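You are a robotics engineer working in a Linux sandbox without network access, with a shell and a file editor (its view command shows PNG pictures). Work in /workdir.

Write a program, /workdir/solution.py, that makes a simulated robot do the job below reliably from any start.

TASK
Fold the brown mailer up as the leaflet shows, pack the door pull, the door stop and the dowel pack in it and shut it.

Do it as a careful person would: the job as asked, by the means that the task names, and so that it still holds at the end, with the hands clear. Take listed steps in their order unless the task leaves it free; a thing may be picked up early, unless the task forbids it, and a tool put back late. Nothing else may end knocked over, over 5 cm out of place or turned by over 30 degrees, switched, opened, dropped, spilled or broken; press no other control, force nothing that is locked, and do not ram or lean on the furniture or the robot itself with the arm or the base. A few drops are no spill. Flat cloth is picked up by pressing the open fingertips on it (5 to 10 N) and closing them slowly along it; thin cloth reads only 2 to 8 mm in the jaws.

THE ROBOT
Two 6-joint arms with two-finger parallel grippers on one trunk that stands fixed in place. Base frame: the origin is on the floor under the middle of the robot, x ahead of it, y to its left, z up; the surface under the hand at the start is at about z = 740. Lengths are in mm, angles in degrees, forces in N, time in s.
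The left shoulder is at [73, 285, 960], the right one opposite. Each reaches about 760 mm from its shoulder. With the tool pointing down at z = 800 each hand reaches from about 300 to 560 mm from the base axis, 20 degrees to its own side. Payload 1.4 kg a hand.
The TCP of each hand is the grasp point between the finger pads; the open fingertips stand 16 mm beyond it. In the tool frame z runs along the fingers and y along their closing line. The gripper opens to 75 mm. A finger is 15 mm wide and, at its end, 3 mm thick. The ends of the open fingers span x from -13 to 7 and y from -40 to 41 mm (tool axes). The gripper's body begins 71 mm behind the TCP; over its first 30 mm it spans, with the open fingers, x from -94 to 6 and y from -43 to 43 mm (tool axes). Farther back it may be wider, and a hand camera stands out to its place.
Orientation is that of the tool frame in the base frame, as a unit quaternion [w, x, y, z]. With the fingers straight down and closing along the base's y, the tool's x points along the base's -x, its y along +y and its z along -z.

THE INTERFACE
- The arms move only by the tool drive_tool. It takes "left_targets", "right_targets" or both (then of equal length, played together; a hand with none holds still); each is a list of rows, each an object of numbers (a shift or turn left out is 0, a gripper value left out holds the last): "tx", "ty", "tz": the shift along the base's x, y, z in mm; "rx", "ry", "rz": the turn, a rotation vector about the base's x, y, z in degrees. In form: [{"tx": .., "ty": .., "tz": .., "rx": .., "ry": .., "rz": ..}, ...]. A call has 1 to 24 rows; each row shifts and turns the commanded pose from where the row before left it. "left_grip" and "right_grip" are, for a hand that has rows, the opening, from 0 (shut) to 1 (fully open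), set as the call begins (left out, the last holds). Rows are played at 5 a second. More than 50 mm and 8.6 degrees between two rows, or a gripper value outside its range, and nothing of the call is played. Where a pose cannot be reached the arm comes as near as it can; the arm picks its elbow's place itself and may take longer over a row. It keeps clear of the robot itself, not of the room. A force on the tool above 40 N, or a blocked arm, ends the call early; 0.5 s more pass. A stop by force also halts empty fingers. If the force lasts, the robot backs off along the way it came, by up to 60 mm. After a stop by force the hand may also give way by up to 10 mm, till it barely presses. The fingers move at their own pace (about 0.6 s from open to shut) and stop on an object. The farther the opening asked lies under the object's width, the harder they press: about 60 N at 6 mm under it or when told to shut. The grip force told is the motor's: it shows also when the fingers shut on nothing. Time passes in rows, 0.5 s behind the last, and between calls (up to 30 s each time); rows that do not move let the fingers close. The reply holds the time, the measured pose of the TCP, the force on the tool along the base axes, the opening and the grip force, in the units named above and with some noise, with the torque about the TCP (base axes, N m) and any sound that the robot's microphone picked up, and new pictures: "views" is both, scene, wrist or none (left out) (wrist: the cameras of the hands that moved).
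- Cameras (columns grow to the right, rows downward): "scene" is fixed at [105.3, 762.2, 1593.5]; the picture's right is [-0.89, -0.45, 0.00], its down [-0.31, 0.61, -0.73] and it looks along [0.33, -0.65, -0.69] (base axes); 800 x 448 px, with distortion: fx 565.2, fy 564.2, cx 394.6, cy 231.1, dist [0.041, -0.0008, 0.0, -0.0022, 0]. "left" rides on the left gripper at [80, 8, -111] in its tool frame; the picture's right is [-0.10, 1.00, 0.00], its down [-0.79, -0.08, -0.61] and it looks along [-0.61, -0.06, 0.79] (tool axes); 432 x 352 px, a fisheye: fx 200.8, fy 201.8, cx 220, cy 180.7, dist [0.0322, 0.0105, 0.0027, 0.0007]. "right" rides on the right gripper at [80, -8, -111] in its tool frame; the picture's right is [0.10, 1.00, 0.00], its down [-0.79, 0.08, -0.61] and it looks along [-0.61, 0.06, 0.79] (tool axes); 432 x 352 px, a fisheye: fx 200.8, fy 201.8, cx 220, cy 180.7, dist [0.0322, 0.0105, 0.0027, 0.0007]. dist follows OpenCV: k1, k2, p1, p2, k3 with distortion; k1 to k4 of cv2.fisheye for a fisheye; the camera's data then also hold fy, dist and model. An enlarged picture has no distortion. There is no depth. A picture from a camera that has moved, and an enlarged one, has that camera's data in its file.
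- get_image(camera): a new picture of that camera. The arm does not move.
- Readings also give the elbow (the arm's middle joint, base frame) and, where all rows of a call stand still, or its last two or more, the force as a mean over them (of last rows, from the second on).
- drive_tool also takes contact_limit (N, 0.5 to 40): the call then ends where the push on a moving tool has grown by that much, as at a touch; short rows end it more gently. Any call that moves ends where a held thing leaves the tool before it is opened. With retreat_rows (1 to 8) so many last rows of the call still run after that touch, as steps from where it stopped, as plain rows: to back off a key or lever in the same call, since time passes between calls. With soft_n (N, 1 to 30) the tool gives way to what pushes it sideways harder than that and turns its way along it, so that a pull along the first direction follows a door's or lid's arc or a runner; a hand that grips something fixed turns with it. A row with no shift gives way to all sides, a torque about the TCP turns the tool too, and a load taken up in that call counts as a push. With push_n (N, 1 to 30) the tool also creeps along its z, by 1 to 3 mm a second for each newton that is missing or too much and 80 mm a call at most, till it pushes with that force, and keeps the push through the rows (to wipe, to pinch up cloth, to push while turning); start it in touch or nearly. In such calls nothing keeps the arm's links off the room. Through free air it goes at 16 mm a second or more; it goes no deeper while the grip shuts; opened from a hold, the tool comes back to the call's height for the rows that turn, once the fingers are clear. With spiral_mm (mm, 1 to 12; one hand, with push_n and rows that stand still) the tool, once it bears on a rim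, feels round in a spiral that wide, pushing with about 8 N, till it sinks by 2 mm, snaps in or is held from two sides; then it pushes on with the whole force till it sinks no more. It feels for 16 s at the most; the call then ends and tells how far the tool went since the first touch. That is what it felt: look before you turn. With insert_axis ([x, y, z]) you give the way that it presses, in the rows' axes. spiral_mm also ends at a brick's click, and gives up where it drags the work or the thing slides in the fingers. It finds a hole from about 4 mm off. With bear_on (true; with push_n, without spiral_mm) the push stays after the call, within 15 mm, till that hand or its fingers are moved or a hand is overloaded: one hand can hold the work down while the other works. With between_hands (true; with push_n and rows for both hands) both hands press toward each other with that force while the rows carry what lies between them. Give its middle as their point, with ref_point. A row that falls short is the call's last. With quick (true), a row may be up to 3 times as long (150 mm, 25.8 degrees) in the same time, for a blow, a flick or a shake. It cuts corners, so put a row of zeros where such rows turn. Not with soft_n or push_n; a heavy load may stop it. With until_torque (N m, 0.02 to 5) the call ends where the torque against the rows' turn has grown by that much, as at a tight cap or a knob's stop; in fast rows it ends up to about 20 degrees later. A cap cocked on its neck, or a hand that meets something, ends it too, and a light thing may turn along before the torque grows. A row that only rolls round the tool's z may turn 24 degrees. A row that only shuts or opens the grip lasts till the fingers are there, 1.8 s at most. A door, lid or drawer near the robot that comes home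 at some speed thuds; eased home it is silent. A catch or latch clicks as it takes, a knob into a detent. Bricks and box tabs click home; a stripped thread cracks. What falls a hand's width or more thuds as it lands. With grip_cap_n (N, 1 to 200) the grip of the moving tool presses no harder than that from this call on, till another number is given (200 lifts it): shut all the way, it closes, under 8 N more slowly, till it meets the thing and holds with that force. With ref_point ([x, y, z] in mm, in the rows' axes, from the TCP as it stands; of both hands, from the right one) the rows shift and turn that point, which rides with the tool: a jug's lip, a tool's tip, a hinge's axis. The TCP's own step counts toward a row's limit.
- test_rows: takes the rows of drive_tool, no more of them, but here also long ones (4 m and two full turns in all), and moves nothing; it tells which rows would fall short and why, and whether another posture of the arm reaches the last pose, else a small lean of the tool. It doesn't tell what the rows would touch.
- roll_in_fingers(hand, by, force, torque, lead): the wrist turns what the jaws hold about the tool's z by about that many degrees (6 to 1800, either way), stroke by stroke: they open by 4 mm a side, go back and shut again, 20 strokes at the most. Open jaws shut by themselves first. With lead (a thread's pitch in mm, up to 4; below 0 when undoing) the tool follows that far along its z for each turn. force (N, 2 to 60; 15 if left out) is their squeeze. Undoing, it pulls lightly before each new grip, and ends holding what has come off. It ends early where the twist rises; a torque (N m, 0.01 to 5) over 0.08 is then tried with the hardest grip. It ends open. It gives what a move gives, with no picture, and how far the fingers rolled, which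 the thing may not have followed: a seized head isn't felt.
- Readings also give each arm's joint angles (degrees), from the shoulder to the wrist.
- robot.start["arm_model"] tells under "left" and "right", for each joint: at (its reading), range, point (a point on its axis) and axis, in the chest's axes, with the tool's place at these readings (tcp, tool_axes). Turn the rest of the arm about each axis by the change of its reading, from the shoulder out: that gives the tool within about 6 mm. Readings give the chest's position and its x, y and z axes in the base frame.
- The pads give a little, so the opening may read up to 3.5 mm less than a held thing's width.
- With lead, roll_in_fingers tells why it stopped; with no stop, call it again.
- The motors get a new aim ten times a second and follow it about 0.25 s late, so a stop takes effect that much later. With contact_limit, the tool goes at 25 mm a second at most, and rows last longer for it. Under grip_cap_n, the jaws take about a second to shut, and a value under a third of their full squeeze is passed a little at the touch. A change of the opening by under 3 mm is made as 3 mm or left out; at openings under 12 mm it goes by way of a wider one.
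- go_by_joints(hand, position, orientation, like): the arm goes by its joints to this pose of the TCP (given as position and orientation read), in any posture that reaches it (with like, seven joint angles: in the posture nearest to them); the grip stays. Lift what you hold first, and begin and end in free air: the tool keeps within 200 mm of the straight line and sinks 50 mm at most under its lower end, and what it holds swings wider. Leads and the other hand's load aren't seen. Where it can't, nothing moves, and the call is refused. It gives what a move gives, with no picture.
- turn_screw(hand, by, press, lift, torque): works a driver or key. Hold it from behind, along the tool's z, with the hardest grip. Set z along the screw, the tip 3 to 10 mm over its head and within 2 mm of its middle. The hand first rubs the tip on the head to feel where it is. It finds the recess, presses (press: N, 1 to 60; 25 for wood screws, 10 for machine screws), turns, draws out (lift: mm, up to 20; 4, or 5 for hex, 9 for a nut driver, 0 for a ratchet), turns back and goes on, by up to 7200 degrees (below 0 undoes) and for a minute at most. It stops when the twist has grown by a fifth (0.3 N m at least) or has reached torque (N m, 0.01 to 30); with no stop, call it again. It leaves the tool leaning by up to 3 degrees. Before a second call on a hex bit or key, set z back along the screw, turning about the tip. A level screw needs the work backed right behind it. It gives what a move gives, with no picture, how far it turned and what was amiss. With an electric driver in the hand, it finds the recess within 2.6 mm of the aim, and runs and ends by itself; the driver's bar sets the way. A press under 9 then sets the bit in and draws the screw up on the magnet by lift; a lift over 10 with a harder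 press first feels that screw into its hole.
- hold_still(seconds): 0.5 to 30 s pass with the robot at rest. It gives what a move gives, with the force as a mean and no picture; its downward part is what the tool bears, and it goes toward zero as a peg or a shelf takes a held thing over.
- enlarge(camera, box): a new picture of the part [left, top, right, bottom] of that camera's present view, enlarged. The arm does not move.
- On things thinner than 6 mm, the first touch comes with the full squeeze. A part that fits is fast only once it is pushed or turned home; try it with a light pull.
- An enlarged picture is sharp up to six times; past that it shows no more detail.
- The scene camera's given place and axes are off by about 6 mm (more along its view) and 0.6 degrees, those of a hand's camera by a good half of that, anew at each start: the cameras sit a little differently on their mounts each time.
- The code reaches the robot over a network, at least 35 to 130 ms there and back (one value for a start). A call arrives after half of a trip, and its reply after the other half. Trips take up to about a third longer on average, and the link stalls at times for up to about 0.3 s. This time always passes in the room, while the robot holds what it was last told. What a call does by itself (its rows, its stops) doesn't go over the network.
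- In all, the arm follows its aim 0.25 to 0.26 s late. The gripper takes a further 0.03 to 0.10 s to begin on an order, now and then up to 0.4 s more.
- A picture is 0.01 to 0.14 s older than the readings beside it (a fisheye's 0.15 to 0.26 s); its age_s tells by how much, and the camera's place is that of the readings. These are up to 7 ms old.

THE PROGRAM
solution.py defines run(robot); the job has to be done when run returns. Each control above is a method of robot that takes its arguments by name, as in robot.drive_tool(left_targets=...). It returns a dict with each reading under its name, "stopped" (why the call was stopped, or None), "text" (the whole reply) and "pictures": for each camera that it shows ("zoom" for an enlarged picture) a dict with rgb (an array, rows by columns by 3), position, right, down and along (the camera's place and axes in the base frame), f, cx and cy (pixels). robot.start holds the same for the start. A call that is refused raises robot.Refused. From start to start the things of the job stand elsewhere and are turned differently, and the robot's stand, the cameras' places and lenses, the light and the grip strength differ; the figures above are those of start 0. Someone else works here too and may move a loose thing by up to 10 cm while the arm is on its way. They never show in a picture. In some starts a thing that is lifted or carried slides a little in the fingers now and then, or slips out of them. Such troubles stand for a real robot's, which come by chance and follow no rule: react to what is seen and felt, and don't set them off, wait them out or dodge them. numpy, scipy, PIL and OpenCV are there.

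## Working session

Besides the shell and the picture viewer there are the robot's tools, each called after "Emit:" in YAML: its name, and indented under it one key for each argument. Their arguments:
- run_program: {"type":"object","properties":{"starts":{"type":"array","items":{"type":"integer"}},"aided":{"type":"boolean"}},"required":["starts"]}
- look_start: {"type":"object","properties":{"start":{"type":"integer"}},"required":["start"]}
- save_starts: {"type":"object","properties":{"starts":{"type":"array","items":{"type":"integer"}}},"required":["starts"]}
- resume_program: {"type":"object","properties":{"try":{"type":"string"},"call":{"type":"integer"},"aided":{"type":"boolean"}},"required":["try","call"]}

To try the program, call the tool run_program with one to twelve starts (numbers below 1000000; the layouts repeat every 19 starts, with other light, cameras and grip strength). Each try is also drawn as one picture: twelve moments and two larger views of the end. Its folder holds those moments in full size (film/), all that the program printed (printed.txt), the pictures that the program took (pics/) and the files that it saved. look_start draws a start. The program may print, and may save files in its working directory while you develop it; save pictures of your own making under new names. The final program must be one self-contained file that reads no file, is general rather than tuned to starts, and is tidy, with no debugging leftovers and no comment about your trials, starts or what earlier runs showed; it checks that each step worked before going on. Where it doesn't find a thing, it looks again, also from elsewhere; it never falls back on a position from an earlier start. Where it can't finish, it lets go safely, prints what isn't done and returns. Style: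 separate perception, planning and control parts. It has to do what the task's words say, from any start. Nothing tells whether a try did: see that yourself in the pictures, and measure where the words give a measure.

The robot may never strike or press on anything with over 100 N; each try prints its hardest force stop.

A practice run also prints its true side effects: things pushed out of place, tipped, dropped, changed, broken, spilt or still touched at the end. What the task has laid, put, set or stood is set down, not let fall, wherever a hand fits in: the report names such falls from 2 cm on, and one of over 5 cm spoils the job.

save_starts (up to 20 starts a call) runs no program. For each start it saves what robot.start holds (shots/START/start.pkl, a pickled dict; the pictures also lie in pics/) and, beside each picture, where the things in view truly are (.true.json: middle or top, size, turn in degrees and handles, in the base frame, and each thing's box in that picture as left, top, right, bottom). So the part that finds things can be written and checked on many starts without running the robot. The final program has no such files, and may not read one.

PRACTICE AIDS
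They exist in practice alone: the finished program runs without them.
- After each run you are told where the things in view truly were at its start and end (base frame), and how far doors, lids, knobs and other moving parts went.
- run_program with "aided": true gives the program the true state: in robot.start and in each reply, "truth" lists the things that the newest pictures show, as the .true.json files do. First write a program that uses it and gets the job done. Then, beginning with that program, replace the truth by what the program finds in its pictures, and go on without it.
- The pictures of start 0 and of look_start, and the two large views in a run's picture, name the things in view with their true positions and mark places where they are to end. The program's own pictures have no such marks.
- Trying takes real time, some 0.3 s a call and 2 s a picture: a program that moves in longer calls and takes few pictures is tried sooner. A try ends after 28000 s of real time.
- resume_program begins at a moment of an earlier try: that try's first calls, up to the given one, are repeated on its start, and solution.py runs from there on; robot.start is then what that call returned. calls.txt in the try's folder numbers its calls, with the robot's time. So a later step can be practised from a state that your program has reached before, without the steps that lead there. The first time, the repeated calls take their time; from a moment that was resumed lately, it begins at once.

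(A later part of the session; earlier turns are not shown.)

```bash
cd /workdir; cat f/planning.py
```

```text
from control import *


def hand(azimuth, dip, roll=0):
    """Tool orientation with the fingers toward an azimuth and down by an angle."""
    return leaning(azimuth, 90 - dip, roll)


def blend(keys, at):
    """Tool orientation between keys of (parameter, orientation)."""
    marks = [key[0] for key in keys]
    return Slerp(marks, Rotation.from_matrix([key[1] for key in keys]))(np.clip(at, marks[0], marks[-1])).as_matrix()


def eased(count):
    """Parts of a way, from just after its start to its end, that begin and end gently."""
    return (1 - cos(180 * np.arange(1, count + 1) / count)) / 2


def riding(pose, frame, goal):
    """Where a pose comes to if it rides along from one frame (rotation, shift) to another."""
    rot = goal[0] @ frame[0].T
    return goal[1] + rot @ (pose[0] - frame[1]), rot @ pose[1]


class Half:
    """The mailer's frame for figures that hold for the right hand and, mirrored, for the left."""

    def __init__(self, box, side):
        self.box, self.flip = box, np.array([-side, 1, 1])

    def at(self, u, v, z):
        return self.box.point(self.flip * (u, v, z))

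    def way(self, u, v, z):
        return self.box.rot @ (self.flip * (u, v, z))

    def tool(self, rot):
        return self.box.rot @ (self.flip[:, None] * rot * self.flip[[1, 0, 2]])


class Pinch:
    """The first lift of a flat wall: the open hand stands astride it, nips its edge and tilts about its crease."""
    TILT = 60

    def __init__(self, edge, outward, slack, shut):
        self.edge, self.outward, self.slack, self.shut = edge, outward, slack, shut

    def tool(self, box, tilt):
        return box.rot @ axes(self.outward * sin(tilt) - UP * cos(tilt), U)

    def pose(self, box, tilt):
        """The middle of the fingertips while the inner one is on the crease."""
        across = (self.outward * cos(tilt) + UP * sin(tilt)) * JAW / 2
        return box.point(np.array([*self.edge, CARD]) - JAW * self.outward + across), self.tool(box, tilt)


class Push:
    """Shut fingertips that turn a panel; the path has rows of (angle, u, v, distance from the panel, force)."""

    def __init__(self, panel, path, hands, side=-1):
        self.panel, self.path, self.hands, self.side = panel, np.array(path, float), hands, side

    def at(self, box, angle, like=None):
        """Place, tool axes and force at an angle; like is the angle whose spot on the panel is used."""
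        u, v, off, force = (np.interp(like or angle, self.path[:, 0], column) for column in self.path.T[1:])
        place, panel = box.folded({self.panel: angle}).on(self.panel, -self.side * u, v, off)
        return place, Half(box, self.side).tool(blend(self.hands, angle)), force * panel[:, 2]


def wall_pinch(box, wall, table):
    """The back wall is lifted by its ear, the front wall at a place where the table bears the outer finger."""
    if wall == 'back':
        return Pinch((120, 134), V, 4, 54)
    u = max((40, -40), key=lambda u: min(25, table.inset(box.point((u, -146, 0)))))
    return Pinch((u, -136.5), -V, 7, 64)


BACK_PUSH = Push(
    'back', [(17, 65, 272, 24, 0.5), (42, 65, 272, 13, 1), (63, 65, 189, 9, 1.2), (85, 65, 150, 8, 2),
             (110, 60, 118, 7, 2.5), (142, 55, 116, 4, 4)],
    [(17, axes((-0.9, -0.1, -0.42), (0, -1, 0.1))), (45, axes((-0.9, -0.25, -0.3), (0, -0.7, 0.7))),
     (70, axes((-0.8, -0.45, -0.35), (0, -0.9, 0.45))), (110, axes((-0.5, -0.5, -0.7), (0, -1, -0.1))),
     (160, axes((-0.2, -0.1, -1), (0, -1, 0)))])
FRONT_PUSH = Push(
    'front', [(22, -45, -122, 12, 0), (70, -45, -120, 6, 2), (142, -45, -117, 3, 4)],
    [(24, axes(slope(68, 44), U)), (70, axes(slope(64, 48), U)), (145, axes(slope(55, 56), (1, -0.6, 0)))])
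EAR_HANDS = {'back': [(-30, hand(207, 28, 89)), (55, hand(182, 35, 100)), (143, hand(138, 35, 101))],
             'front': [(-30, hand(135, 52, -10)), (60, hand(162, 41, 0)), (143, hand(175, 43, 35))]}


def ear_push(arm, wall):
    v, last = (84, 84) if wall == 'back' else (-100, -94)
    path = [(-10, 151, v, 6, 0), (40, 151, v, 6, 0.9), (90, 150, v, 6, 1.2), (145, 153, last, 3, 1.8)]
    return Push(f'{arm.name} {wall} ear', path, EAR_HANDS[wall], arm.side)


def base_hold(box, wall):
    """Where the other hand holds the base down while a wall is pushed up."""
    spot, rot = ((-8, -32, CARD), hand(108, 45, 100)) if wall == 'back' else ((38, 26, CARD), hand(165, 76, -15))
    return box.point(spot), box.rot @ rot


def face_grip(box, panel, u, v, angle, side):
    """Fingers on both faces of a panel: they come from outside at an angle to u, the camera lies on that side."""
    place, rot = box.on(panel, u, v)
    return place, axes(-rot @ [cos(angle), sin(angle), 0], side * rot @ [sin(angle), -cos(angle), 0])


def wall_grip(box, arm):
    return face_grip(box, 'front', -55 * arm.side, -112, -90 - 25 * arm.side, arm.side)


def wing_grip(box, arm):
    return face_grip(box, f'{arm.name} wing', -143 * arm.side, 222, 90 + 43 * arm.side, -arm.side)


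def tuck_end_grip(box):
    return face_grip(box, 'tuck', 42, 307.4, 62, 1)


def tuck_side_grip(box):
    return face_grip(box, 'tuck', -85, 302.4, 193, 1)


def back_ear_grip(box, arm):
    dip = np.interp(box.folds['back'], [57, 91], [66, 48])
    place, rot = box.on(f'{arm.name} back ear', -148 * arm.side, 108)
    normal, fingers = rot[:, 2], box.rot @ slope(90, dip)
    fingers = unit(fingers - normal * (fingers @ normal))
    camera = np.cross(normal, fingers)
    return place, axes(fingers, camera * np.sign(camera @ box.rot @ slope(-90, 90 - dip)))


def lid_touch(box, u, reach, off):
    """Shut fingertips on the back of the lid, so far from its hinge; also gives the way into the lid."""
    place, rot = box.on('lid', u, 137 + reach, off)
    return place, box.rot @ hand(104, 62, 10), rot[:, 2]


def roll_tool(half, dip):
    """The hand that rolls a side over: it points inward and down, a little toward the back."""
    return half.tool(axes(slope(180, dip) * cos(20) + V * sin(20), -V))


def top_press(half, v, height):
    return half.at(104, v, height), half.tool(axes(slope(90, 70), U))


ROLL_V = -15
ROLL_PATH = [(205, 55, 30, 0, 0, 0), (191, 79, 30, 55, 0, 0), (149, 102, 30, 55, -0.5, 0.5),
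             (135, 106, 30, 44, -0.6, 0.3), (122, 104, 30, 44, -0.8, 0), (104, 103, 35, 44, -1, 0),
             (90, 95, 50, 44, -1, -1), (80, 84, 70, 44, 0, -2), (74, 66, 85, 44, 0.5, -2.5),
             (72, 48, 95, 44, 1.5, -2), (76, 30, 102, 44, 2, -1.5), (84, 16, 107, 44, 2.5, -1)]
TUCK_PATH = [(79, 0, 0, 3), (62, 22, 2.5, 3), (55, 50, 3, 3.5), (52, 82, 3, 3.5), (50.5, 100, 3, 3.5),
             (49.5, 108, 3, 3.5), (48.5, 116, 3, 3.5), (57, 114, 1.5, 3), (65, 112, 1, 3)]

WALLS_UP = {'front': 85, 'back': 88}
SIDES_UP = {f'{side} {panel}': 90 for side in ('left', 'right')
            for panel in ('front ear', 'back ear', 'outer', 'top', 'inner')}
OPEN_BOX = {'front': 90, 'back': 90, **SIDES_UP}


def wings_at(wings, lid):
    return {'left wing': wings, 'right wing': wings, 'lid': lid}


def wall_moments(box, left, right, table):
    """Some telling moments of the work at one spot: the mailer, and (arm, place, tool axes, gap) for each hand."""
    for wall, tilt in product(('front', 'back'), (-5, Pinch.TILT)):
        yield box, [(right, *wall_pinch(box, wall, table).pose(box, tilt), JAW)]
    for angle in (17, 45, 85, 110):
        hands = [(right, *BACK_PUSH.at(box, angle)[:2], 0), (left, *base_hold(box, 'back'), 0)]
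        yield box.folded({'back': angle}), hands
    box = box.folded(WALLS_UP)
    for angle in (22, 70, 149):
        yield box, [(left, *FRONT_PUSH.at(box, angle)[:2], 0), (right, *base_hold(box, 'front'), 0)]
    yield box, [(left, *wall_grip(box, left), 40)]


def ear_moments(box, arm, holder, wall):
    box = box.folded(WALLS_UP)
    for angle in (-35, 20, 80, 142):
        yield box, [(arm, *ear_push(arm, wall).at(box, angle)[:2], 0), (holder, *wall_grip(box, holder), 3)]


def side_moments(box, arm, holder):
    yield from ear_moments(box, arm, holder, 'front')
    box = box.folded(WALLS_UP)
    half = Half(box, arm.side)
    for u, z, dip, gap in ((290, 8, 30, 0), (238, 7, 30, 0), (135, 85, 30, 44), (100, 17, 107, 24)):
        yield box, [(arm, half.at(u, ROLL_V, z), roll_tool(half, dip), gap), (holder, *wall_grip(box, holder), 3)]


def wing_moments(box, left, right):
    for wings, lid in ((0, 0), (50, 0), (96, 0), (96, 39)):
        state = box.folded({**OPEN_BOX, **wings_at(wings, lid)})
        yield state, [(arm, *wing_grip(state, arm), 3) for arm in (left, right)]


def handover_moments(box, left, right):
    box = box.folded({**OPEN_BOX, **wings_at(90, 40)})
    yield box, [(arm, *wing_grip(box, arm), 3) for arm in (left, right)]
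    yield box, [(left, *wing_grip(box, left), 3), (right, *tuck_end_grip(box), 3)]
    yield box, [(right, *tuck_end_grip(box.folded({'lid': 62})), 3)]


def tuck_moments(box, left, right):
    box = box.folded({**OPEN_BOX, **wings_at(90, 79)})
    yield box, [(left, *tuck_side_grip(box), 3), (right, *tuck_end_grip(box), 3)]
    for lid, tuck, _, _ in TUCK_PATH[::2]:
        state = box.folded({'lid': lid, 'tuck': tuck})
        yield state, [(left, *tuck_side_grip(state), 3), (right, *lid_touch(state, -15, 36, 2)[:2], 0)]


def lack(need, have):
    return max(0.0, need - np.min(have, initial=np.inf))


def headroom(table, points):
    """Distance from the things that stand on the table; they lean back, so high points have a little more."""
    return table.clearance(points) + 0.15 * np.maximum(points[:, 2] - TABLE, 0)


def mailer_shortfalls(box, table):
    cloud = box.cloud()[::3]
    yield lack(22, headroom(table, cloud))
    yield lack(MAILER_NEAREST, cloud[:, 0])
    yield lack(0, table.inset(box.point(fill(PANELS['base']['outline'], 200))))


def hand_shortfalls(box, hands, table):
    bodies, card = [], (box.cloud()[::2], 0)
    for arm, place, rot, gap in hands:
        q, miss = arm.posture(place, rot)
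        points, sizes = arm.spheres(q, gap)
        bodies.append((points, sizes))
        yield 2 * miss + 2 * lack(5.5, arm.margin(q))
        yield lack(20, headroom(table, points) - sizes) + lack(8, shelf_distance(points) - sizes)
        yield lack(15, table.inset(points[points[:, 2] < TABLE + 9]))
        yield lack(-3, spacing((points[-5:], sizes[-5:]), card))
    if len(bodies) == 2:
        yield lack(16, spacing(*bodies))


def shortfalls(moments, table):
    """By how much, in millimetres and degrees, the moments lack reach, support or distance from other things."""
    moments = list(moments)
    for box in dict.fromkeys(box for box, _ in moments):
        yield from mailer_shortfalls(box, table)
    for box, hands in moments:
        yield from hand_shortfalls(box, hands, table)


def choose_spot(moments, nominal, table):
    """The pose of the mailer, near a nominal one, at which the moments fall least short."""
    offsets = np.array(list(product(range(-90, 91, 15), range(-135, 136, 15), (0, -6, 6, -12, 12))))
    strays = np.linalg.norm(offsets * [1, 1, 3], axis=1) / 12
    least, best = np.inf, None
    for i in np.argsort(strays):
        box, cost = Mailer(*(nominal + offsets[i])), strays[i]
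        if cost >= least:
            break
        for shortfall in shortfalls(moments(box), table):
            cost += shortfall
            if cost >= least:
                break
        else:
            least, best = cost, box
    return best


def ground_covered(moments):
    """The points at which the mailer or a hand comes low enough to meet something that lies on the table."""
    for box, hands in moments:
        yield box.cloud()[box.cloud()[:, 2] < TABLE + 35]
        for arm, place, rot, gap in hands:
            points, sizes = arm.spheres(arm.posture(place, rot)[0], gap)
            yield points[points[:, 2] - sizes < TABLE + 30]


MAILER_NEAREST = 112


class Layout:
    """The spots on the table at which each part of the work is done, and the ground that the work needs."""

    def __init__(self, table, left, right):
        stages = {'walls': ((400, -40, -130), partial(wall_moments, left=left, right=right, table=table)),
                  'wings': ((440, 0, -90), partial(wing_moments, left=left, right=right)),
                  'handover': ((522, 15, -86), partial(handover_moments, left=left, right=right)),
                  'tuck': ((582, -180, -70), partial(tuck_moments, left=left, right=right))}
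        for arm, holder in ((left, right), (right, left)):
            stages[f'{arm.name} back ear'] = ((425, 0, -90 + 16 * arm.side),
                                              partial(ear_moments, arm=arm, holder=holder, wall='back'))
            stages[f'{arm.name} side'] = ((440, -20 * arm.side, -90 - 2 * arm.side),
                                          partial(side_moments, arm=arm, holder=holder))
        self.stages = stages
        self.spots = {name: choose_spot(moments, nominal, table) for name, (nominal, moments) in stages.items()}
        self.ground = np.vstack([points for name, (_, moments) in stages.items()
                                 for points in ground_covered(moments(self.spots[name]))])


HANDLES = np.array([(s * u, v, CARD) for s in (1, -1) for u, v in
                    ((212, 0), (150, 0), (70, 0), (60, -90), (60, 95), (55, 160), (55, 220), (45, 280))])
BLANK_MIDDLE = np.array([0, 48, 0])


def slide_path(start, goal, table):
    """States of the flat blank, a small step apart, on its best way to a goal; it may be turned at a third place."""
    rim = np.vstack([RIM_POINT[BLANK_RIM][::4], BLANK_MIDDLE])

    def path(corners):
        steps = [np.linspace(a, b, 2 + int(max(np.linalg.norm((b - a)[:2]) / 12, abs((b - a)[2]) / 2.5)))[1:]
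                 for a, b in zip(corners, corners[1:]) if np.abs(b - a).max() > 1]
        return np.vstack([corners[:1], *steps])

    def cost(states):
        c, s = cos(states[:, 2:]), sin(states[:, 2:])
        u, v, _ = (rim - BLANK_MIDDLE).T
        points = np.stack([states[:, :1] + c * u - s * v, states[:, 1:2] + s * u + c * v, 0 * c * u], -1)
        lacks = [25 - table.clearance(points).min(1), MAILER_NEAREST + 10 - points[..., 0].min(1),
                 (130 - table.inset(points[:, -1])) / 3]
        return len(states) + np.maximum(lacks, 0).sum()

    first, last = (box.point(BLANK_MIDDLE)[:2] for box in (start, goal))
    spin = wrap(goal.yaw - start.yaw)
    ways = []
    for end in start.yaw + np.array([spin, spin - 360 * np.sign(spin)][:1 + (abs(spin) > 130)]):
        ways.append([(*first, start.yaw), (*last, end)])
        ways += [[(*first, start.yaw), (*middle, start.yaw), (*middle, end), (*last, end)]
                 for middle in product(range(390, 511, 20), range(-200, 101, 25))]
    best = min((path(np.array(way)) for way in ways), key=cost)
    return [Mailer(*(np.array([x, y, 0]) - turn(UP, yaw) @ BLANK_MIDDLE)[:2], yaw) for x, y, yaw in best]


def pressing(arm, place):
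    """Tool axes for shut fingertips that press on a place: the farther it is, the more they lean out."""
    out = (place - arm.base)[:2]
    return leaning(heading(out), np.interp(np.linalg.norm(out), [250, 430, 630], [0, 14, 42]))


def plan_stroke(path, left, right, table):
    """A handle on the blank for each hand, and the first part of a path along which they can slide it."""
    tracks = np.array([box.point(HANDLES) for box in path])
    free = (table.inset(tracks) > 25) & (table.clearance(tracks) > 70) & (tracks[..., 0] > 235)
    usable = [free & (np.abs(np.linalg.norm(tracks - arm.base, axis=-1) - 420) < 195) for arm in (left, right)]
    strokes = []
    for i, j in product(range(len(HANDLES)), repeat=2):
        apart = np.linalg.norm(HANDLES[i] - HANDLES[j])
        fine = usable[0][:, i] & usable[1][:, j] & (tracks[:, i, 1] - tracks[:, j, 1] > 110) & (apart > 220)
        strokes.append((np.argmin([*fine, False]), apart, i, j))
    for count, _, i, j in sorted(strokes, key=lambda stroke: -stroke[0] - stroke[1] / 100):
        if count >= min(4, len(path)) and not any(
                shortfall > 5 for k in (0, count // 2, count - 1) for shortfall in hand_shortfalls(
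                    path[k], [(arm, place, pressing(arm, place), 0)
                              for arm, place in ((left, tracks[k, i]), (right, tracks[k, j]))], table)):
            return HANDLES[[i, j]], path[:count]
    raise Setback('the mailer cannot be slid to where it is to be folded')


def viewpoints(arm, target, distance, things, beside):
    """Free hand poses from which the camera faces a target, the steepest and most direct first."""
    for dip, swing in sorted(product((68, 58, 46, 34), (0, 30, -30, 60, -60)), key=lambda v: abs(v[1]) / 2 - v[0]):
        azimuth = heading(target - arm.base) + swing * arm.side
        rot = leaning(azimuth, 71 - dip)
        place = target - distance * slope(azimuth, dip) + rot @ (-80, 0, 111 + FINGERTIP)
        q, miss = arm.posture(place, rot)
        if miss < 0.5 and arm.margin(q) > 3 and arm.room(q, things, beside) > 25:
            yield place, rot


def calibration_poses(arm, target, count, seed):
    """Varied hand poses from which the camera faces a target."""
    spread, poses = np.random.default_rng(seed), []
    for _ in range(600):
        azimuth = heading(target - arm.base)
        rot = from_rotvec([*spread.uniform(-32, 32, 2), 0]) @ leaning(azimuth, 8, spread.uniform(-95, 95))
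        place = target + [*spread.uniform(-40, 40, 2), 0] - rot @ unit([-0.35, 0, 1]) * spread.uniform(240, 380)
        place = place + rot @ (-80, 0, 111 + FINGERTIP)
        if 290 < place[0] < 490 and -70 < place[1] * arm.side < 300 and place[2] > TABLE + 100:
            q, miss = arm.posture(place, rot)
            if miss < 0.5 and arm.margin(q) > 8:
                poses.append((q[5], place, rot))
        if len(poses) == count:
            break
    return [pose[1:] for pose in sorted(poses, key=lambda pose: pose[0])]


def survey_poses(arm):
    """Hand poses from which the camera sees its side of the table."""
    return [(np.array([x, y * arm.side, 1020.0]), leaning(azimuth * arm.side, tilt, -roll * arm.side))
            for x, y, azimuth, tilt, roll in
            ((330, 180, -20, 12, -85), (400, 150, -15, 28, 0), (390, 400, 15, 28, 0), (310, 430, 25, 12, 85))]


def ware_grip(ware, end, tilt, lean=0, gap=0):
    """Fingers across a ware; the hand tilts toward one of its ends, which lifts the fingers' backs, and may lean."""
    along = end * slope(ware.yaw + ware.twist, 0)
    rot = turn(along, lean) @ axes(-UP * cos(tilt) - along * sin(tilt), along)
    height = 3.5 + 6.5 * sin(tilt) + gap / 2 * abs(sin(lean))
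    return ware.point(ware.grip + height * UP) - along * (6 * sin(tilt) - 2), rot


def ware_release(ware, end, tilt, lean):
    """The grip on a ware that is rolled about its length, so that just its lowest edge is on the floor."""
    place, rot = ware_grip(ware, end, tilt)
    roll = turn(end * slope(ware.yaw + ware.twist, 0), lean)
    lowest = ((ware.point(ware.corners) - place) @ roll.T + place)[..., 2].min()
    return place + (ware.origin[2] - lowest) * UP, roll @ rot


def opening(ware, lean):
    return min(JAW, ware.width + (30 if abs(lean) < 10 else 18))


def packed(ware, box, stop_side):
    """The ways in which a ware may lie in the box: the pull in front, behind it the stop and the pack end to end."""
    sides = (1, -1) if stop_side is None else (stop_side,)
    slots = {'door pull': [(0, -21, 0)] + [(0, -21, 180)] * (ware.lie % 2),
             'door stop': [(47 * side, 9, 90 + 97 * side) for side in sides],
             'dowel pack': [(-47 * side, 31, direction) for side in sides for direction in (0, 180)]}
    for u, v, direction in slots[ware.name]:
        yaw = box.yaw + direction - ware.twist
        yield ware.at(*(box.point((u, v, 0)) - turn(UP, yaw) @ ware.grip)[:2], yaw, TABLE + CARD)


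def parked(ware, arm, ground, others, table):
    """Ways in which a ware may lie handy for an arm and off the ground that the work needs, each with its cost."""
    ground, others, found = cKDTree(ground[:, :2]), cKDTree(others[:, :2]), []
    for radius, azimuth, askew in product(range(280, 461, 30), range(0, 80, 5), range(-90, 91, 30)):
        azimuth *= arm.side
        goal = ware.at(*(arm.base + radius * slope(azimuth, 0))[:2], azimuth + askew + 90 - 90 * arm.side)
        cloud = goal.cloud()[::2]
        off_ground = ground.query(cloud[:, :2])[0]
        cost = 4 * (lack(25, off_ground) + lack(40, others.query(cloud[:, :2])[0]) + lack(20, table.inset(cloud))
                    + lack(20, table.elbow_room(cloud)))
        cost += lack(60, off_ground) / 3 + np.linalg.norm(goal.origin - ware.origin) / 20 + (abs(askew) > 60) * 6
        found.append((cost, goal))
    return found


def drawn_in(ware, arm, others):
    """A shift along the table that brings a far ware within easy reach without meeting anything, or None."""
    others, cloud = cKDTree(others[:, :2]), ware.cloud()[:, :2]
    for reach, swerve in product((480, 520), (0, 15, -15, 30, -30)):
        way = slope(heading(arm.base - ware.origin) + swerve, 0)
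        shift = way * (np.linalg.norm(ware.origin - arm.base) - reach) / cos(1.15 * swerve)
        if shift @ way > 15 and all(others.query(cloud + f * shift[:2])[0].min() > 12 for f in (0.3, 0.6, 1)):
            return shift
    return None


def least_of(options, known, further, bound):
    """The option whose known and further costs are least, if they are under a bound, and their sum."""
    best = None
    for option in sorted(options, key=known)[:40]:
        if known(option) >= bound:
            break
        total = known(option) + further(option)
        if total < bound:
            bound, best = total, option
    return bound, best


class Transfer:
    """The best way for an arm to take a ware and to set it down in one of some poses, each given with its cost."""

    def __init__(self, arm, ware, goals, things, put_leans=(0,)):
        def strain(pose, gap):
            q, miss = arm.posture(*pose)
            return 5 * miss + 2 * lack(8, arm.margin(q)) + 2 * lack(2, arm.room(q, things, beyond=22, gap=gap))

        self.cost = np.inf
        leans = (0, 7, -7) if ware.width > 30 else (0, 8, -8, 16, -16, 24, -24)
        for end, tilt in product((1, -1), (18, 10, 28, 38)):
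            taking, lean = least_of(
                leans, lambda lean: abs(lean) / 2 + abs(tilt - 18) / 4,
                lambda lean: strain(ware_grip(ware, end, tilt, lean, opening(ware, lean)), opening(ware, lean)),
                self.cost)
            total, way = least_of(
                product(goals, put_leans), lambda way: taking + way[0][0] + abs(way[1]) / 3,
                lambda way: strain(ware_release(way[0][1], end, tilt, way[1]), ware.width + 6), self.cost)
            if way is not None:
                (known, self.goal), self.put_lean = way
                self.cost, self.end, self.tilt, self.lean = total, end, tilt, lean
                self.taking, self.putting = taking, total - taking - known
```

```bash
cd /workdir; cat f/bench.py
```

```text
from planning import *

REACH = 730
FIRM = 40


class Bench(Rig):
    """The robot with its cameras, and what it knows of the table and the things on it."""

    def __init__(self, robot):
        super().__init__(robot)
        self.cameras = {arm: HandCamera(arm, robot.start) for arm in self.arms}
        self.box = self.table = None
        self.wares, self.locked = {}, set()
        self.views, self.doubts, self.shift = [], {}, 12
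        self.rounds = 0

    def obstacles(self, but=None):
        things = [self.box, self.table, *(ware for name, ware in self.wares.items() if name != but)]
        return np.vstack([np.zeros((1, 3)), *(thing.cloud() for thing in things if thing)])

    def shoot(self, arm):
        picture = self.call('get_image', camera=arm.name)['pictures'][arm.name]
        return self.cameras[arm].view(picture, self.other(arm))

    def shoot_from(self, arm, place, rot):
        arm.use()
        self.travel(arm, place, rot)
        self.go(still=3)
        return self.shoot(arm)

    def views_of(self, arm, target, distance, count=3):
        """Pictures of a target from one place after another."""
        other = self.other(arm)
        arm.use()
        poses = viewpoints(arm, target, distance, cKDTree(self.obstacles()), other.spheres(other.wanted))
        for pose in islice(poses, 0, 2 * count, 2):
            yield self.shoot_from(arm, *pose)

    def find_blank(self):
        """Rough pose of the flat blank, from where the hands are or else from over the table."""
        def sighting(view):
            blank = search_blank(view)
            return register(view, blank)[1], blank

        fitting, blank = max((sighting(self.shoot(arm)) for arm in self.arms), key=lambda found: found[0])
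        self.rest(*self.arms)
        for arm in self.arms:
            for pose in survey_poses(arm)[:2]:
                if fitting < 100:
                    fitting, blank = sighting(self.shoot_from(arm, *pose))
            self.rest(arm)
        require(fitting >= 100, 'the mailer is not to be seen')
        return blank

    def calibrate(self):
        """Learn where the hands and their cameras truly are, with the flat blank as the pattern."""
        blank, sightings = self.find_blank(), []
        self.rounds += 1
        for arm in self.arms:
            camera, lags, views = self.cameras[arm], [], []
            target = (blank.point((0, 50, 0)) + (400, 90 * arm.side, TABLE)) / 2
            for pose in calibration_poses(arm, target, 10, self.rounds):
                view, fitting = sight_blank(self.shoot_from(arm, *pose), blank)
                lags.append(arm.wanted - arm.q)
                if fitting > 100:
                    views.append(view)
                    sightings.append((camera, arm.q, view))
            require(len(views) >= 6, 'the mailer is not seen well enough')
            arm.bias = arm.bias + 0.7 * np.mean(lags, 0)
            camera.learn_table(views, blank)
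            self.rest(arm)
        blank, misfit = fit_arms(sightings, blank)
        require(misfit < 2.5, 'the views of the mailer do not agree')
        self.box = blank

    def survey(self, arms):
        views = []
        for arm in arms:
            views += [self.shoot_from(arm, *pose) for pose in survey_poses(arm)]
            self.rest(arm)
        return views

    def candidates(self, views, name, near=None):
        """Where a ware seems to lie within reach, off the other wares."""
        others = [ware for other, ware in self.wares.items() if other != name]
        return [ware for ware in find_wares(views, name, self.box, self.table, near)
                if np.linalg.norm(ware.origin - self.nearer(ware).base) < REACH
                and all(np.linalg.norm(ware.origin - other.origin) > 20 for other in others)]

    def nearer(self, ware):
        return self.left if ware.y > 0 else self.right

    def close_look(self, ware):
        """A ware as it is seen from close by, at or near a place, or None."""
        arm = self.nearer(ware)
        self.rest(self.other(arm))
        arm.open(JAW)
        for view in self.views_of(arm, ware.origin, 270, 2):
            for found in self.candidates([view], ware.name, ware):
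                return found
        return None

    def locate(self, name):
        """Look for a ware where it last lay, and else all over the table."""
        found = self.wares.get(name) and self.close_look(self.wares[name])
        if not found:
            self.wares.pop(name, None)
            self.rest(*self.arms)
            guesses = self.candidates(self.survey(self.arms), name)
            found = next(filter(None, map(self.close_look, guesses[:3])), None)
        require(found, f'the {name} is not to be found')
        self.wares[name] = found
        return found

    def expect(self, folds=None, doubt=0, shift=12):
        """The mailer has been touched: these folds should now be so, give or take a doubt."""
        if self.views:
            self.views, self.doubts, self.shift = [], {}, 0
        self.box = self.box.folded(folds or {})
        self.doubts.update(dict.fromkeys(folds or {}, doubt))
        self.shift = max(self.shift, shift)

    def loose(self):
        """The panels that stand off the table and can still swing."""
        return [name for name, face in zip(PANELS, self.box.faces())
                if face[:, 2].max() > TABLE + 25 and name not in self.locked | {'base'}]

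    def absorb(self, view):
        """Fit the mailer to a new view, with those taken since it was touched; tells whether it was found."""
        doubts = {**dict.fromkeys(self.loose(), 7), **self.doubts}
        fit = MailerFit(self.box, [*self.views[-2:], view], doubts, self.shift)
        if fit.quality[-1] < 0.6:
            anew = MailerFit(search_mailer(self.box, view), [view], doubts, 20)
            fit = anew if anew.quality[-1] > fit.quality[-1] + 0.1 else fit
        if fit.quality[-1] >= 0.5:
            self.box, self.views = fit.box, fit.taken
        return fit.quality[-1] >= 0.5

    def inspect(self, arm, spot=(0, 0, 30)):
        """Look at the mailer, unless it has been seen since it was touched."""
        require(self.views or any(map(self.absorb, self.views_of(arm, self.box.point(spot), 330))),
                'the mailer cannot be made out')
        return self.box

    def glance(self, arm):
        """Play what is queued and check, from where the hand then is, that the mailer is still in its place."""
        before = self.box
        self.go(still=3)
        require(self.absorb(self.shoot(arm)) and self.box.apart(before) < 25, 'the mailer is not where it was')
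        return self.box

    def press_on(self, arm, place, force):
        """Queue a gentle landing on a place below, and a push on it."""
        arm.line(place + 12 * UP, speed=70)
        arm.line(place, speed=20)
        arm.line(force=-force * UP, rows=4)

    def approach(self, arm, place, rot, gap, distance=55):
        """Queue the way to a spot so far behind a pose, along the fingers."""
        arm.use()
        arm.open(gap)
        self.travel(arm, place - distance * rot[:, 2], rot)

    def nip(self, arms, squeeze):
        """Shut the fingers on card, and make sure that it is between them."""
        for arm in arms:
            arm.open(0)
        self.go(still=5, grip_cap_n=squeeze)
        require(all(0.9 < arm.gap < 6 for arm in arms), 'the fingers missed the card')

    def release(self, arm, gap, back):
        """Let go of a panel and draw the fingers off it."""
        arm.relax(2)
        self.go()
        arm.open(gap)
        self.go(still=2)
        arm.shift(back=back)

    def lead(self, grips, goal, rows, ease=True):
        """Queue the moves of hands that grip panels, and so take the mailer to another state."""
        start, poses = self.box, {arm: arm.planned() for arm in grips}
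        for part in eased(rows) if ease else np.arange(1, rows + 1) / rows:
            state = start.toward(goal, part)
            for arm, panel in grips.items():
                arm.row(*riding(poses[arm], start.frames[panel], state.frames[panel]), NO_FORCE)
        self.box = goal
        self.expect()

    def back_away(self, arm):
        """Let go of any card, and leave by the way that is most free."""
        self.release(arm, arm.gap + 20 if 0.9 < arm.gap < 30 else arm.gap, 0)
        arm.use()
        things, (place, rot) = cKDTree(self.obstacles()), arm.planned()

        def freedom(shift):
            found = [arm.solve(place + part * shift, rot, arm.wanted) for part in (0.3, 0.6, 1)]
            return sum(min(arm.room(q, things), 30) - 3 * miss for q, miss in found)

        if arm.adrift or arm.room(arm.wanted, things) < 20:
            ways = [up * UP - back * rot[:, 2] for up, back in ((0, 70), (50, 50), (80, 0), (15, 15))]
            arm.shift(max(ways, key=freedom), speed=70)
        self.go()
        if arm.adrift:
            self.anchor(arm)
```

```bash
cd /workdir; sed -n 1,330p f/job.py
```

```text
from bench import *

TRIES = 4


class Job(Bench):
    """The steps of the job; each looks at how things stand, does what is missing and checks the outcome."""

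    def __init__(self, robot):
        super().__init__(robot)
        self.layout = self.holder = self.stop_side = None
        self.packed = set()

    def steps(self):
        """What is to be done, how, and the panels that are worked on."""
        left, right = self.arms
        steps = [('find the mailer', self.calibrate, []), ('look over the table', self.look_round, [])]
        steps += [(f'move the {name} out of the way', partial(self.clear_away, name), []) for name in WARES]
        steps += [('slide the mailer into reach', self.slide_blank, []),
                  ('lift the front wall', partial(self.lift_wall, 'front'), ['front']),
                  ('lift the back wall', partial(self.lift_wall, 'back'), ['base+back']),
                  ('fold the back wall up', self.fold_back_wall, ['back', 'base+back']),
                  ('fold the front wall up', self.fold_front_wall, ['front'])]
        steps += [(f'fold the {arm.name} {wall} ear in', partial(self.fold_ear, arm, wall), [f'{arm.name} {wall} ear'])
                  for arm in (right, left) for wall in ('back', 'front')]
        for arm in (left, right):
            panels = [f'{arm.name} {panel}' for panel in ('outer', 'top', 'inner')]
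            steps += [(f'roll the {arm.name} side wall over', partial(self.roll_side, arm), panels),
                      (f'click the {arm.name} tabs home', partial(self.click_side, arm), [])]
        steps += [(f'pack the {name}', partial(self.pack, name), []) for name in WARES]
        return steps + [('shut the lid', self.close_box, ['lid', 'tuck', 'left wing', 'right wing'])]

    def attempt(self, step, panels):
        """Try a step a few times; gives what went wrong in the end, or None."""
        for _ in range(TRIES):
            try:
                return step()
            except Setback as setback:
                trouble = str(setback)
                self.recover(panels)
        return trouble

    def recover(self, panels):
        """Free both hands and forget what was believed about the mailer's looser parts."""
        for arm in self.arms:
            arm.cancel()
        arms = sorted(self.arms, key=lambda arm: arm is self.holder)
        self.holder = None
        for move, arm in product((self.back_away, self.rest), arms):
            try:
                move(arm)
            except Setback:
                arm.cancel()
        if self.box:
            self.expect(shift=25)
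            self.doubts.update({**dict.fromkeys(self.loose(), 25), **dict.fromkeys(panels, 90)})

    def look_round(self):
        views = self.survey(self.arms)
        self.table = TableMap(views, self.box)
        for name in WARES:
            self.wares.update((name, ware) for ware in self.candidates(views, name)[:1])
        for name in WARES.keys() - self.wares.keys():
            self.locate(name)
        self.layout = Layout(self.table, *self.arms)

    def ground(self):
        """The ground that the work still needs."""
        if self.locked:
            return self.box.cloud()
        path = slide_path(self.box, self.layout.spots['walls'], self.table)
        return np.vstack([self.layout.ground, *(box.cloud()[::3] for box in path[::2])])

    def in_the_way(self, ware):
        return cKDTree(self.ground()[:, :2]).query(ware.cloud()[:, :2])[0].min() < 18

    def clear_away(self, name):
        if name not in self.wares or self.in_the_way(self.wares[name]):
            ware = self.within_reach(name)
            if self.in_the_way(ware):
                self.park(ware)

    def within_reach(self, name):
        """Find a ware, and draw it nearer with a fingertip if it lies too far off to be gripped well."""
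        ware = self.locate(name)
        arm, others = self.nearer(ware), self.obstacles(but=name)
        far = np.linalg.norm(ware.origin - arm.base) > 520
        shift = far and Transfer(arm, ware, [(0, ware)], cKDTree(others)).taking > 8 and drawn_in(ware, arm, others)
        if not isinstance(shift, np.ndarray):
            return ware
        place = ware.point(ware.grip + (ware.height + 4) * UP)
        arm.open(15)
        self.travel(arm, place + 40 * UP, leaning(heading(place - arm.base), 40))
        self.press_on(arm, place, 4)
        arm.line(place + shift, force=2.2 * unit(shift) - 4 * UP, speed=60)
        self.go(still=1)
        arm.relax(2)
        arm.shift(60 * UP)
        self.go()
        self.wares[name] = ware.at(*(ware.origin + shift)[:2], ware.yaw)
        return self.locate(name)

    def park(self, ware):
        arm, others = self.nearer(ware), self.obstacles(but=ware.name)
        goals = parked(ware, arm, self.ground(), others, self.table)
        self.transfer(arm, ware, Transfer(arm, ware, goals, cKDTree(others)))

    def pack(self, name):
        self.let_go_of_wall()
        self.inspect(self.right)
        for _ in range(2):
            ware = self.within_reach(name)
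            arm, goals = self.nearer(ware), [(0, goal) for goal in packed(ware, self.box, self.stop_side)]
            way = Transfer(arm, ware, goals, cKDTree(self.obstacles(but=name)), (0, 6, -6, 12, -12, 17, -17, 22, -22))
            if way.cost < 45:
                break
            self.park(ware)
        self.transfer(arm, ware, way)
        del self.wares[name]
        if name == 'door stop':
            self.stop_side = np.sign(self.box.local(way.goal.origin)[0])

    def transfer(self, arm, ware, way):
        """Take a ware, see how it sits in the fingers and set it down."""
        require(way.cost < 150, f'the {ware.name} cannot be reached')
        gap = opening(ware, way.lean)
        place, rot = ware_grip(ware, way.end, way.tilt, way.lean, gap)
        arm.open(gap)
        self.travel(arm, place + 50 * UP, rot)
        self.go(still=3)
        seen = self.candidates([self.shoot(arm)], ware.name, ware)
        if seen:
            self.wares[ware.name] = seen[0]
        require(not seen or np.linalg.norm(seen[0].origin - ware.origin) < 14, f'the {ware.name} has been moved')
        arm.line(place + 20 * UP, speed=60)
        self.settle(arm)
        arm.line(place, speed=30)
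        self.go(still=1)
        arm.open(0)
        self.go(still=8, grip_cap_n=ware.squeeze)
        self.check_hold(arm, ware)
        held = ware.at(ware.x, ware.y, ware.yaw, TABLE + 50)
        arm.line(place + 15 * UP, speed=40)
        arm.line(*ware_grip(held, way.end, way.tilt), speed=70)
        self.go(still=2)
        self.check_hold(arm, ware)
        self.wares.pop(ware.name)
        arm.cargo = np.c_[(held.cloud()[::3] - 8 * UP - arm.chain.pose(arm.wanted)[0]) @ arm.planned()[1],
                          np.full(len(held.cloud()[::3]), 8)]
        try:
            self.set_down(arm, way)
        except Setback:
            self.wares[ware.name] = ware
            raise
        finally:
            arm.cargo = np.zeros((0, 4))

    def check_hold(self, arm, ware):
        require(abs(arm.gap - ware.width) < 0.25 * ware.width + 4, f'the {ware.name} is not in the fingers')

    def set_down(self, arm, way):
        ware = way.goal
        place, rot = ware_release(ware, way.end, way.tilt, way.put_lean)
        height = 45 if ware.origin[2] == TABLE else 100
        above = height * (UP + 0.25 * sin(way.put_lean) * np.cross(way.end * ware.rot[:, 0], UP))
        self.travel(arm, place + above, rot)
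        self.settle(arm)
        self.check_hold(arm, ware)
        arm.line(place + 22 * UP, speed=70)
        arm.line(place - UP, speed=25)
        arm.line(force=-2 * UP, rows=2)
        self.go(still=1)
        self.check_hold(arm, ware)
        self.wares[ware.name] = ware
        arm.relax(2)
        arm.open(arm.gap + 8)
        self.go(still=4)
        arm.line(place + 25 * UP - 25 * sin(way.put_lean) * np.cross(UP, way.end * ware.rot[:, 0]), speed=50)
        arm.line(place + 1.15 * above, speed=90)
        self.go()

    def slide_blank(self):
        """Slide the flat blank, stroke by stroke, with the fingertips of both hands pressed on it."""
        goal = self.layout.spots['walls']
        self.expect()
        for _ in range(8):
            self.rest(self.left)
            box = self.inspect(self.right)
            if np.linalg.norm(box.origin - goal.origin) < 20 and abs(wrap(box.yaw - goal.yaw)) < 6:
                return
            handles, path = plan_stroke(slide_path(box, goal, self.table), *self.arms, self.table)
            for arm, handle in list(zip(self.arms, handles))[::-1]:
                arm.open(0)
                self.travel(arm, box.point(handle) + 70 * UP, pressing(arm, box.point(handle)))
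                self.go(grip_cap_n=FIRM)
            self.glance(self.right)
            for arm, handle in zip(self.arms, handles):
                self.press_on(arm, box.point(handle), 9)
            self.go()
            for before, after in zip(path, path[1:]):
                for arm, handle in zip(self.arms, handles):
                    place = after.point(handle)
                    arm.row(place, pressing(arm, place), 5 * unit(place - before.point(handle)) - 9 * UP)
            self.go(still=2)
            self.box = path[-1]
            self.expect(shift=30)
            for arm in self.arms:
                arm.relax()
                arm.shift(90 * UP)
            self.go()
        raise Setback('the mailer does not follow the fingers')

    def lift_wall(self, wall):
        """Crease a flat wall so that it stands a little open, and a finger gets under it."""
        arm, least = self.right, {'front': 17, 'back': 11}[wall]
        self.rest(self.left)
        box = self.inspect(arm)
        if box.folds[wall] >= least:
            return
        pinch = wall_pinch(box, wall, self.table)
        arm.use()
        arm.open(JAW)
        self.travel(arm, pinch.pose(box, -9)[0] + 70 * UP, pinch.tool(box, -9))
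        box = self.glance(arm)
        edge, out = box.point((*pinch.edge, 0)), box.rot @ pinch.outward
        arm.use(out, JAW)
        arm.line(edge + pinch.slack * out + 10 * UP, pinch.tool(box, -9), speed=70)
        self.settle(arm)
        arm.line(edge + pinch.slack * out - UP, speed=20)
        arm.line(force=-3 * UP, rows=2)
        self.go(still=1)
        arm.line(edge - 3 * out - UP, force=-3 * UP - 3 * out, speed=15)
        self.go(still=1)
        crease = edge + out * ((arm.pose()[0] - edge) @ out - JAW) + UP
        arm.use(-out, JAW)
        arm.line(crease, pinch.tool(box, -5), NO_FORCE, rows=3)
        arm.line(force=-19 * UP, rows=4)
        self.go(still=1)
        arm.open(pinch.shut)
        self.go(still=5, grip_cap_n=14)
        arm.use(-out)
        arm.line(crease, pinch.tool(box, Pinch.TILT), spin=20)
        self.go(still=15)
        arm.open(JAW)
        self.go(still=2)
        arm.relax()
        arm.line(crease + 30 * UP)
        arm.line(crease + 110 * UP, pinch.tool(box, 10), spin=45)
        self.go()
        if wall == 'front':
            self.expect({'front': 25}, 27, 25)
        else:
            self.expect({'base': 14, 'back': 15}, 5, 25)
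            self.doubts.update({'base+back': 17, 'right back ear': 15})
        require(self.inspect(arm).folds[wall] >= least, f'the {wall} wall did not stay lifted')

    def sweep(self, arm, push, box, start, end, like=None):
        """Queue a push that turns a panel, or the way back from it; a hand that holds the front wall answers it."""
        for angle in np.linspace(start, end, 1 + int(abs(end - start) / (5 if end > start else 8)))[1:]:
            place, rot, force = push.at(box, angle, like and max(like, angle))
            arm.line(place, rot, force * (1 if end > start else 0.3))
            while self.holder and len(self.holder.queue) < len(arm.queue):
                self.holder.brace(-arm.force, place)

    def fold_back_wall(self):
        left, right = self.arms
        box = self.inspect(right)
        if box.folds['back'] >= 76:
            return
        start = box.folds['back']
        place, rot, _ = BACK_PUSH.at(box.folded({'base': 0}), start)
        right.use()
        right.open(0)
        self.travel(right, place + 120 * UP + 70 * box.rot @ U, rot)
        self.go(grip_cap_n=FIRM)
        left.open(0)
        self.travel(left, base_hold(box, 'back')[0] + 130 * UP, base_hold(box, 'back')[1])
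        self.press_on(left, base_hold(self.glance(left), 'back')[0], 14)
        self.go()
        self.box = self.box.folded({'base': 0})
        self.expect({'back': start}, 10)
        self.doubts.pop('base+back', None)
        box = self.glance(right)
        start = box.folds['back']
        place, rot, _ = BACK_PUSH.at(box, start)
        right.line(place + 70 * box.rot @ U, rot)
        right.line(place, speed=60)
        self.sweep(right, BACK_PUSH, box, start, 127)
        self.go(still=1)
        left.relax()
        left.shift(box.rot @ (10, -45, 55), speed=80)
        self.go()
        self.box = box.folded({'back': 128})
        place, rot, _ = FRONT_PUSH.at(box, 22)
        self.travel(left, place + box.rot @ (-40, -110, 50), rot)
        self.go()
        for angle, force in ((135, 3), (143, 7), (150, 14), (158, 22)):
            place, rot, into = BACK_PUSH.at(box, angle)
            right.line(place, rot, force * unit(unit(into) - 2 * UP), rows=3)
        self.go(still=1)
        self.wait(7)
        right.line(*BACK_PUSH.at(box, 140), rows=4)
        self.sweep(right, BACK_PUSH, box, 140, 70, like=110)
        right.shift(box.rot @ (120, 40, 60), force=NO_FORCE)
        self.go()
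        self.expect({'back': 86}, 25, 20)
        self.doubts.update({'left back ear': 30, 'right back ear': 30})
        require(self.inspect(right).folds['back'] >= 76, 'the back wall did not stay up')

    def fold_front_wall(self):
        left, right = self.arms
        box = self.inspect(right)
        if box.folds['front'] >= 70:
            return
        start = box.folds['front'] - 6
        place, rot, _ = FRONT_PUSH.at(box, start)
        place[2] = max(place[2], TABLE + 5)
        left.use()
        left.open(0)
        self.travel(left, place + box.rot @ (-15, -35, 0), rot)
        self.go(grip_cap_n=FIRM)
        right.use()
        right.open(0)
        self.travel(right, box.point((55, -5, 70)), base_hold(box, 'front')[1])
        box = self.glance(right)
        self.press_on(right, base_hold(box, 'front')[0], 15)
        self.go()
        left.line(place, speed=50)
        self.sweep(left, FRONT_PUSH, box, max(start, 17), 149)
        self.go(still=1)
```

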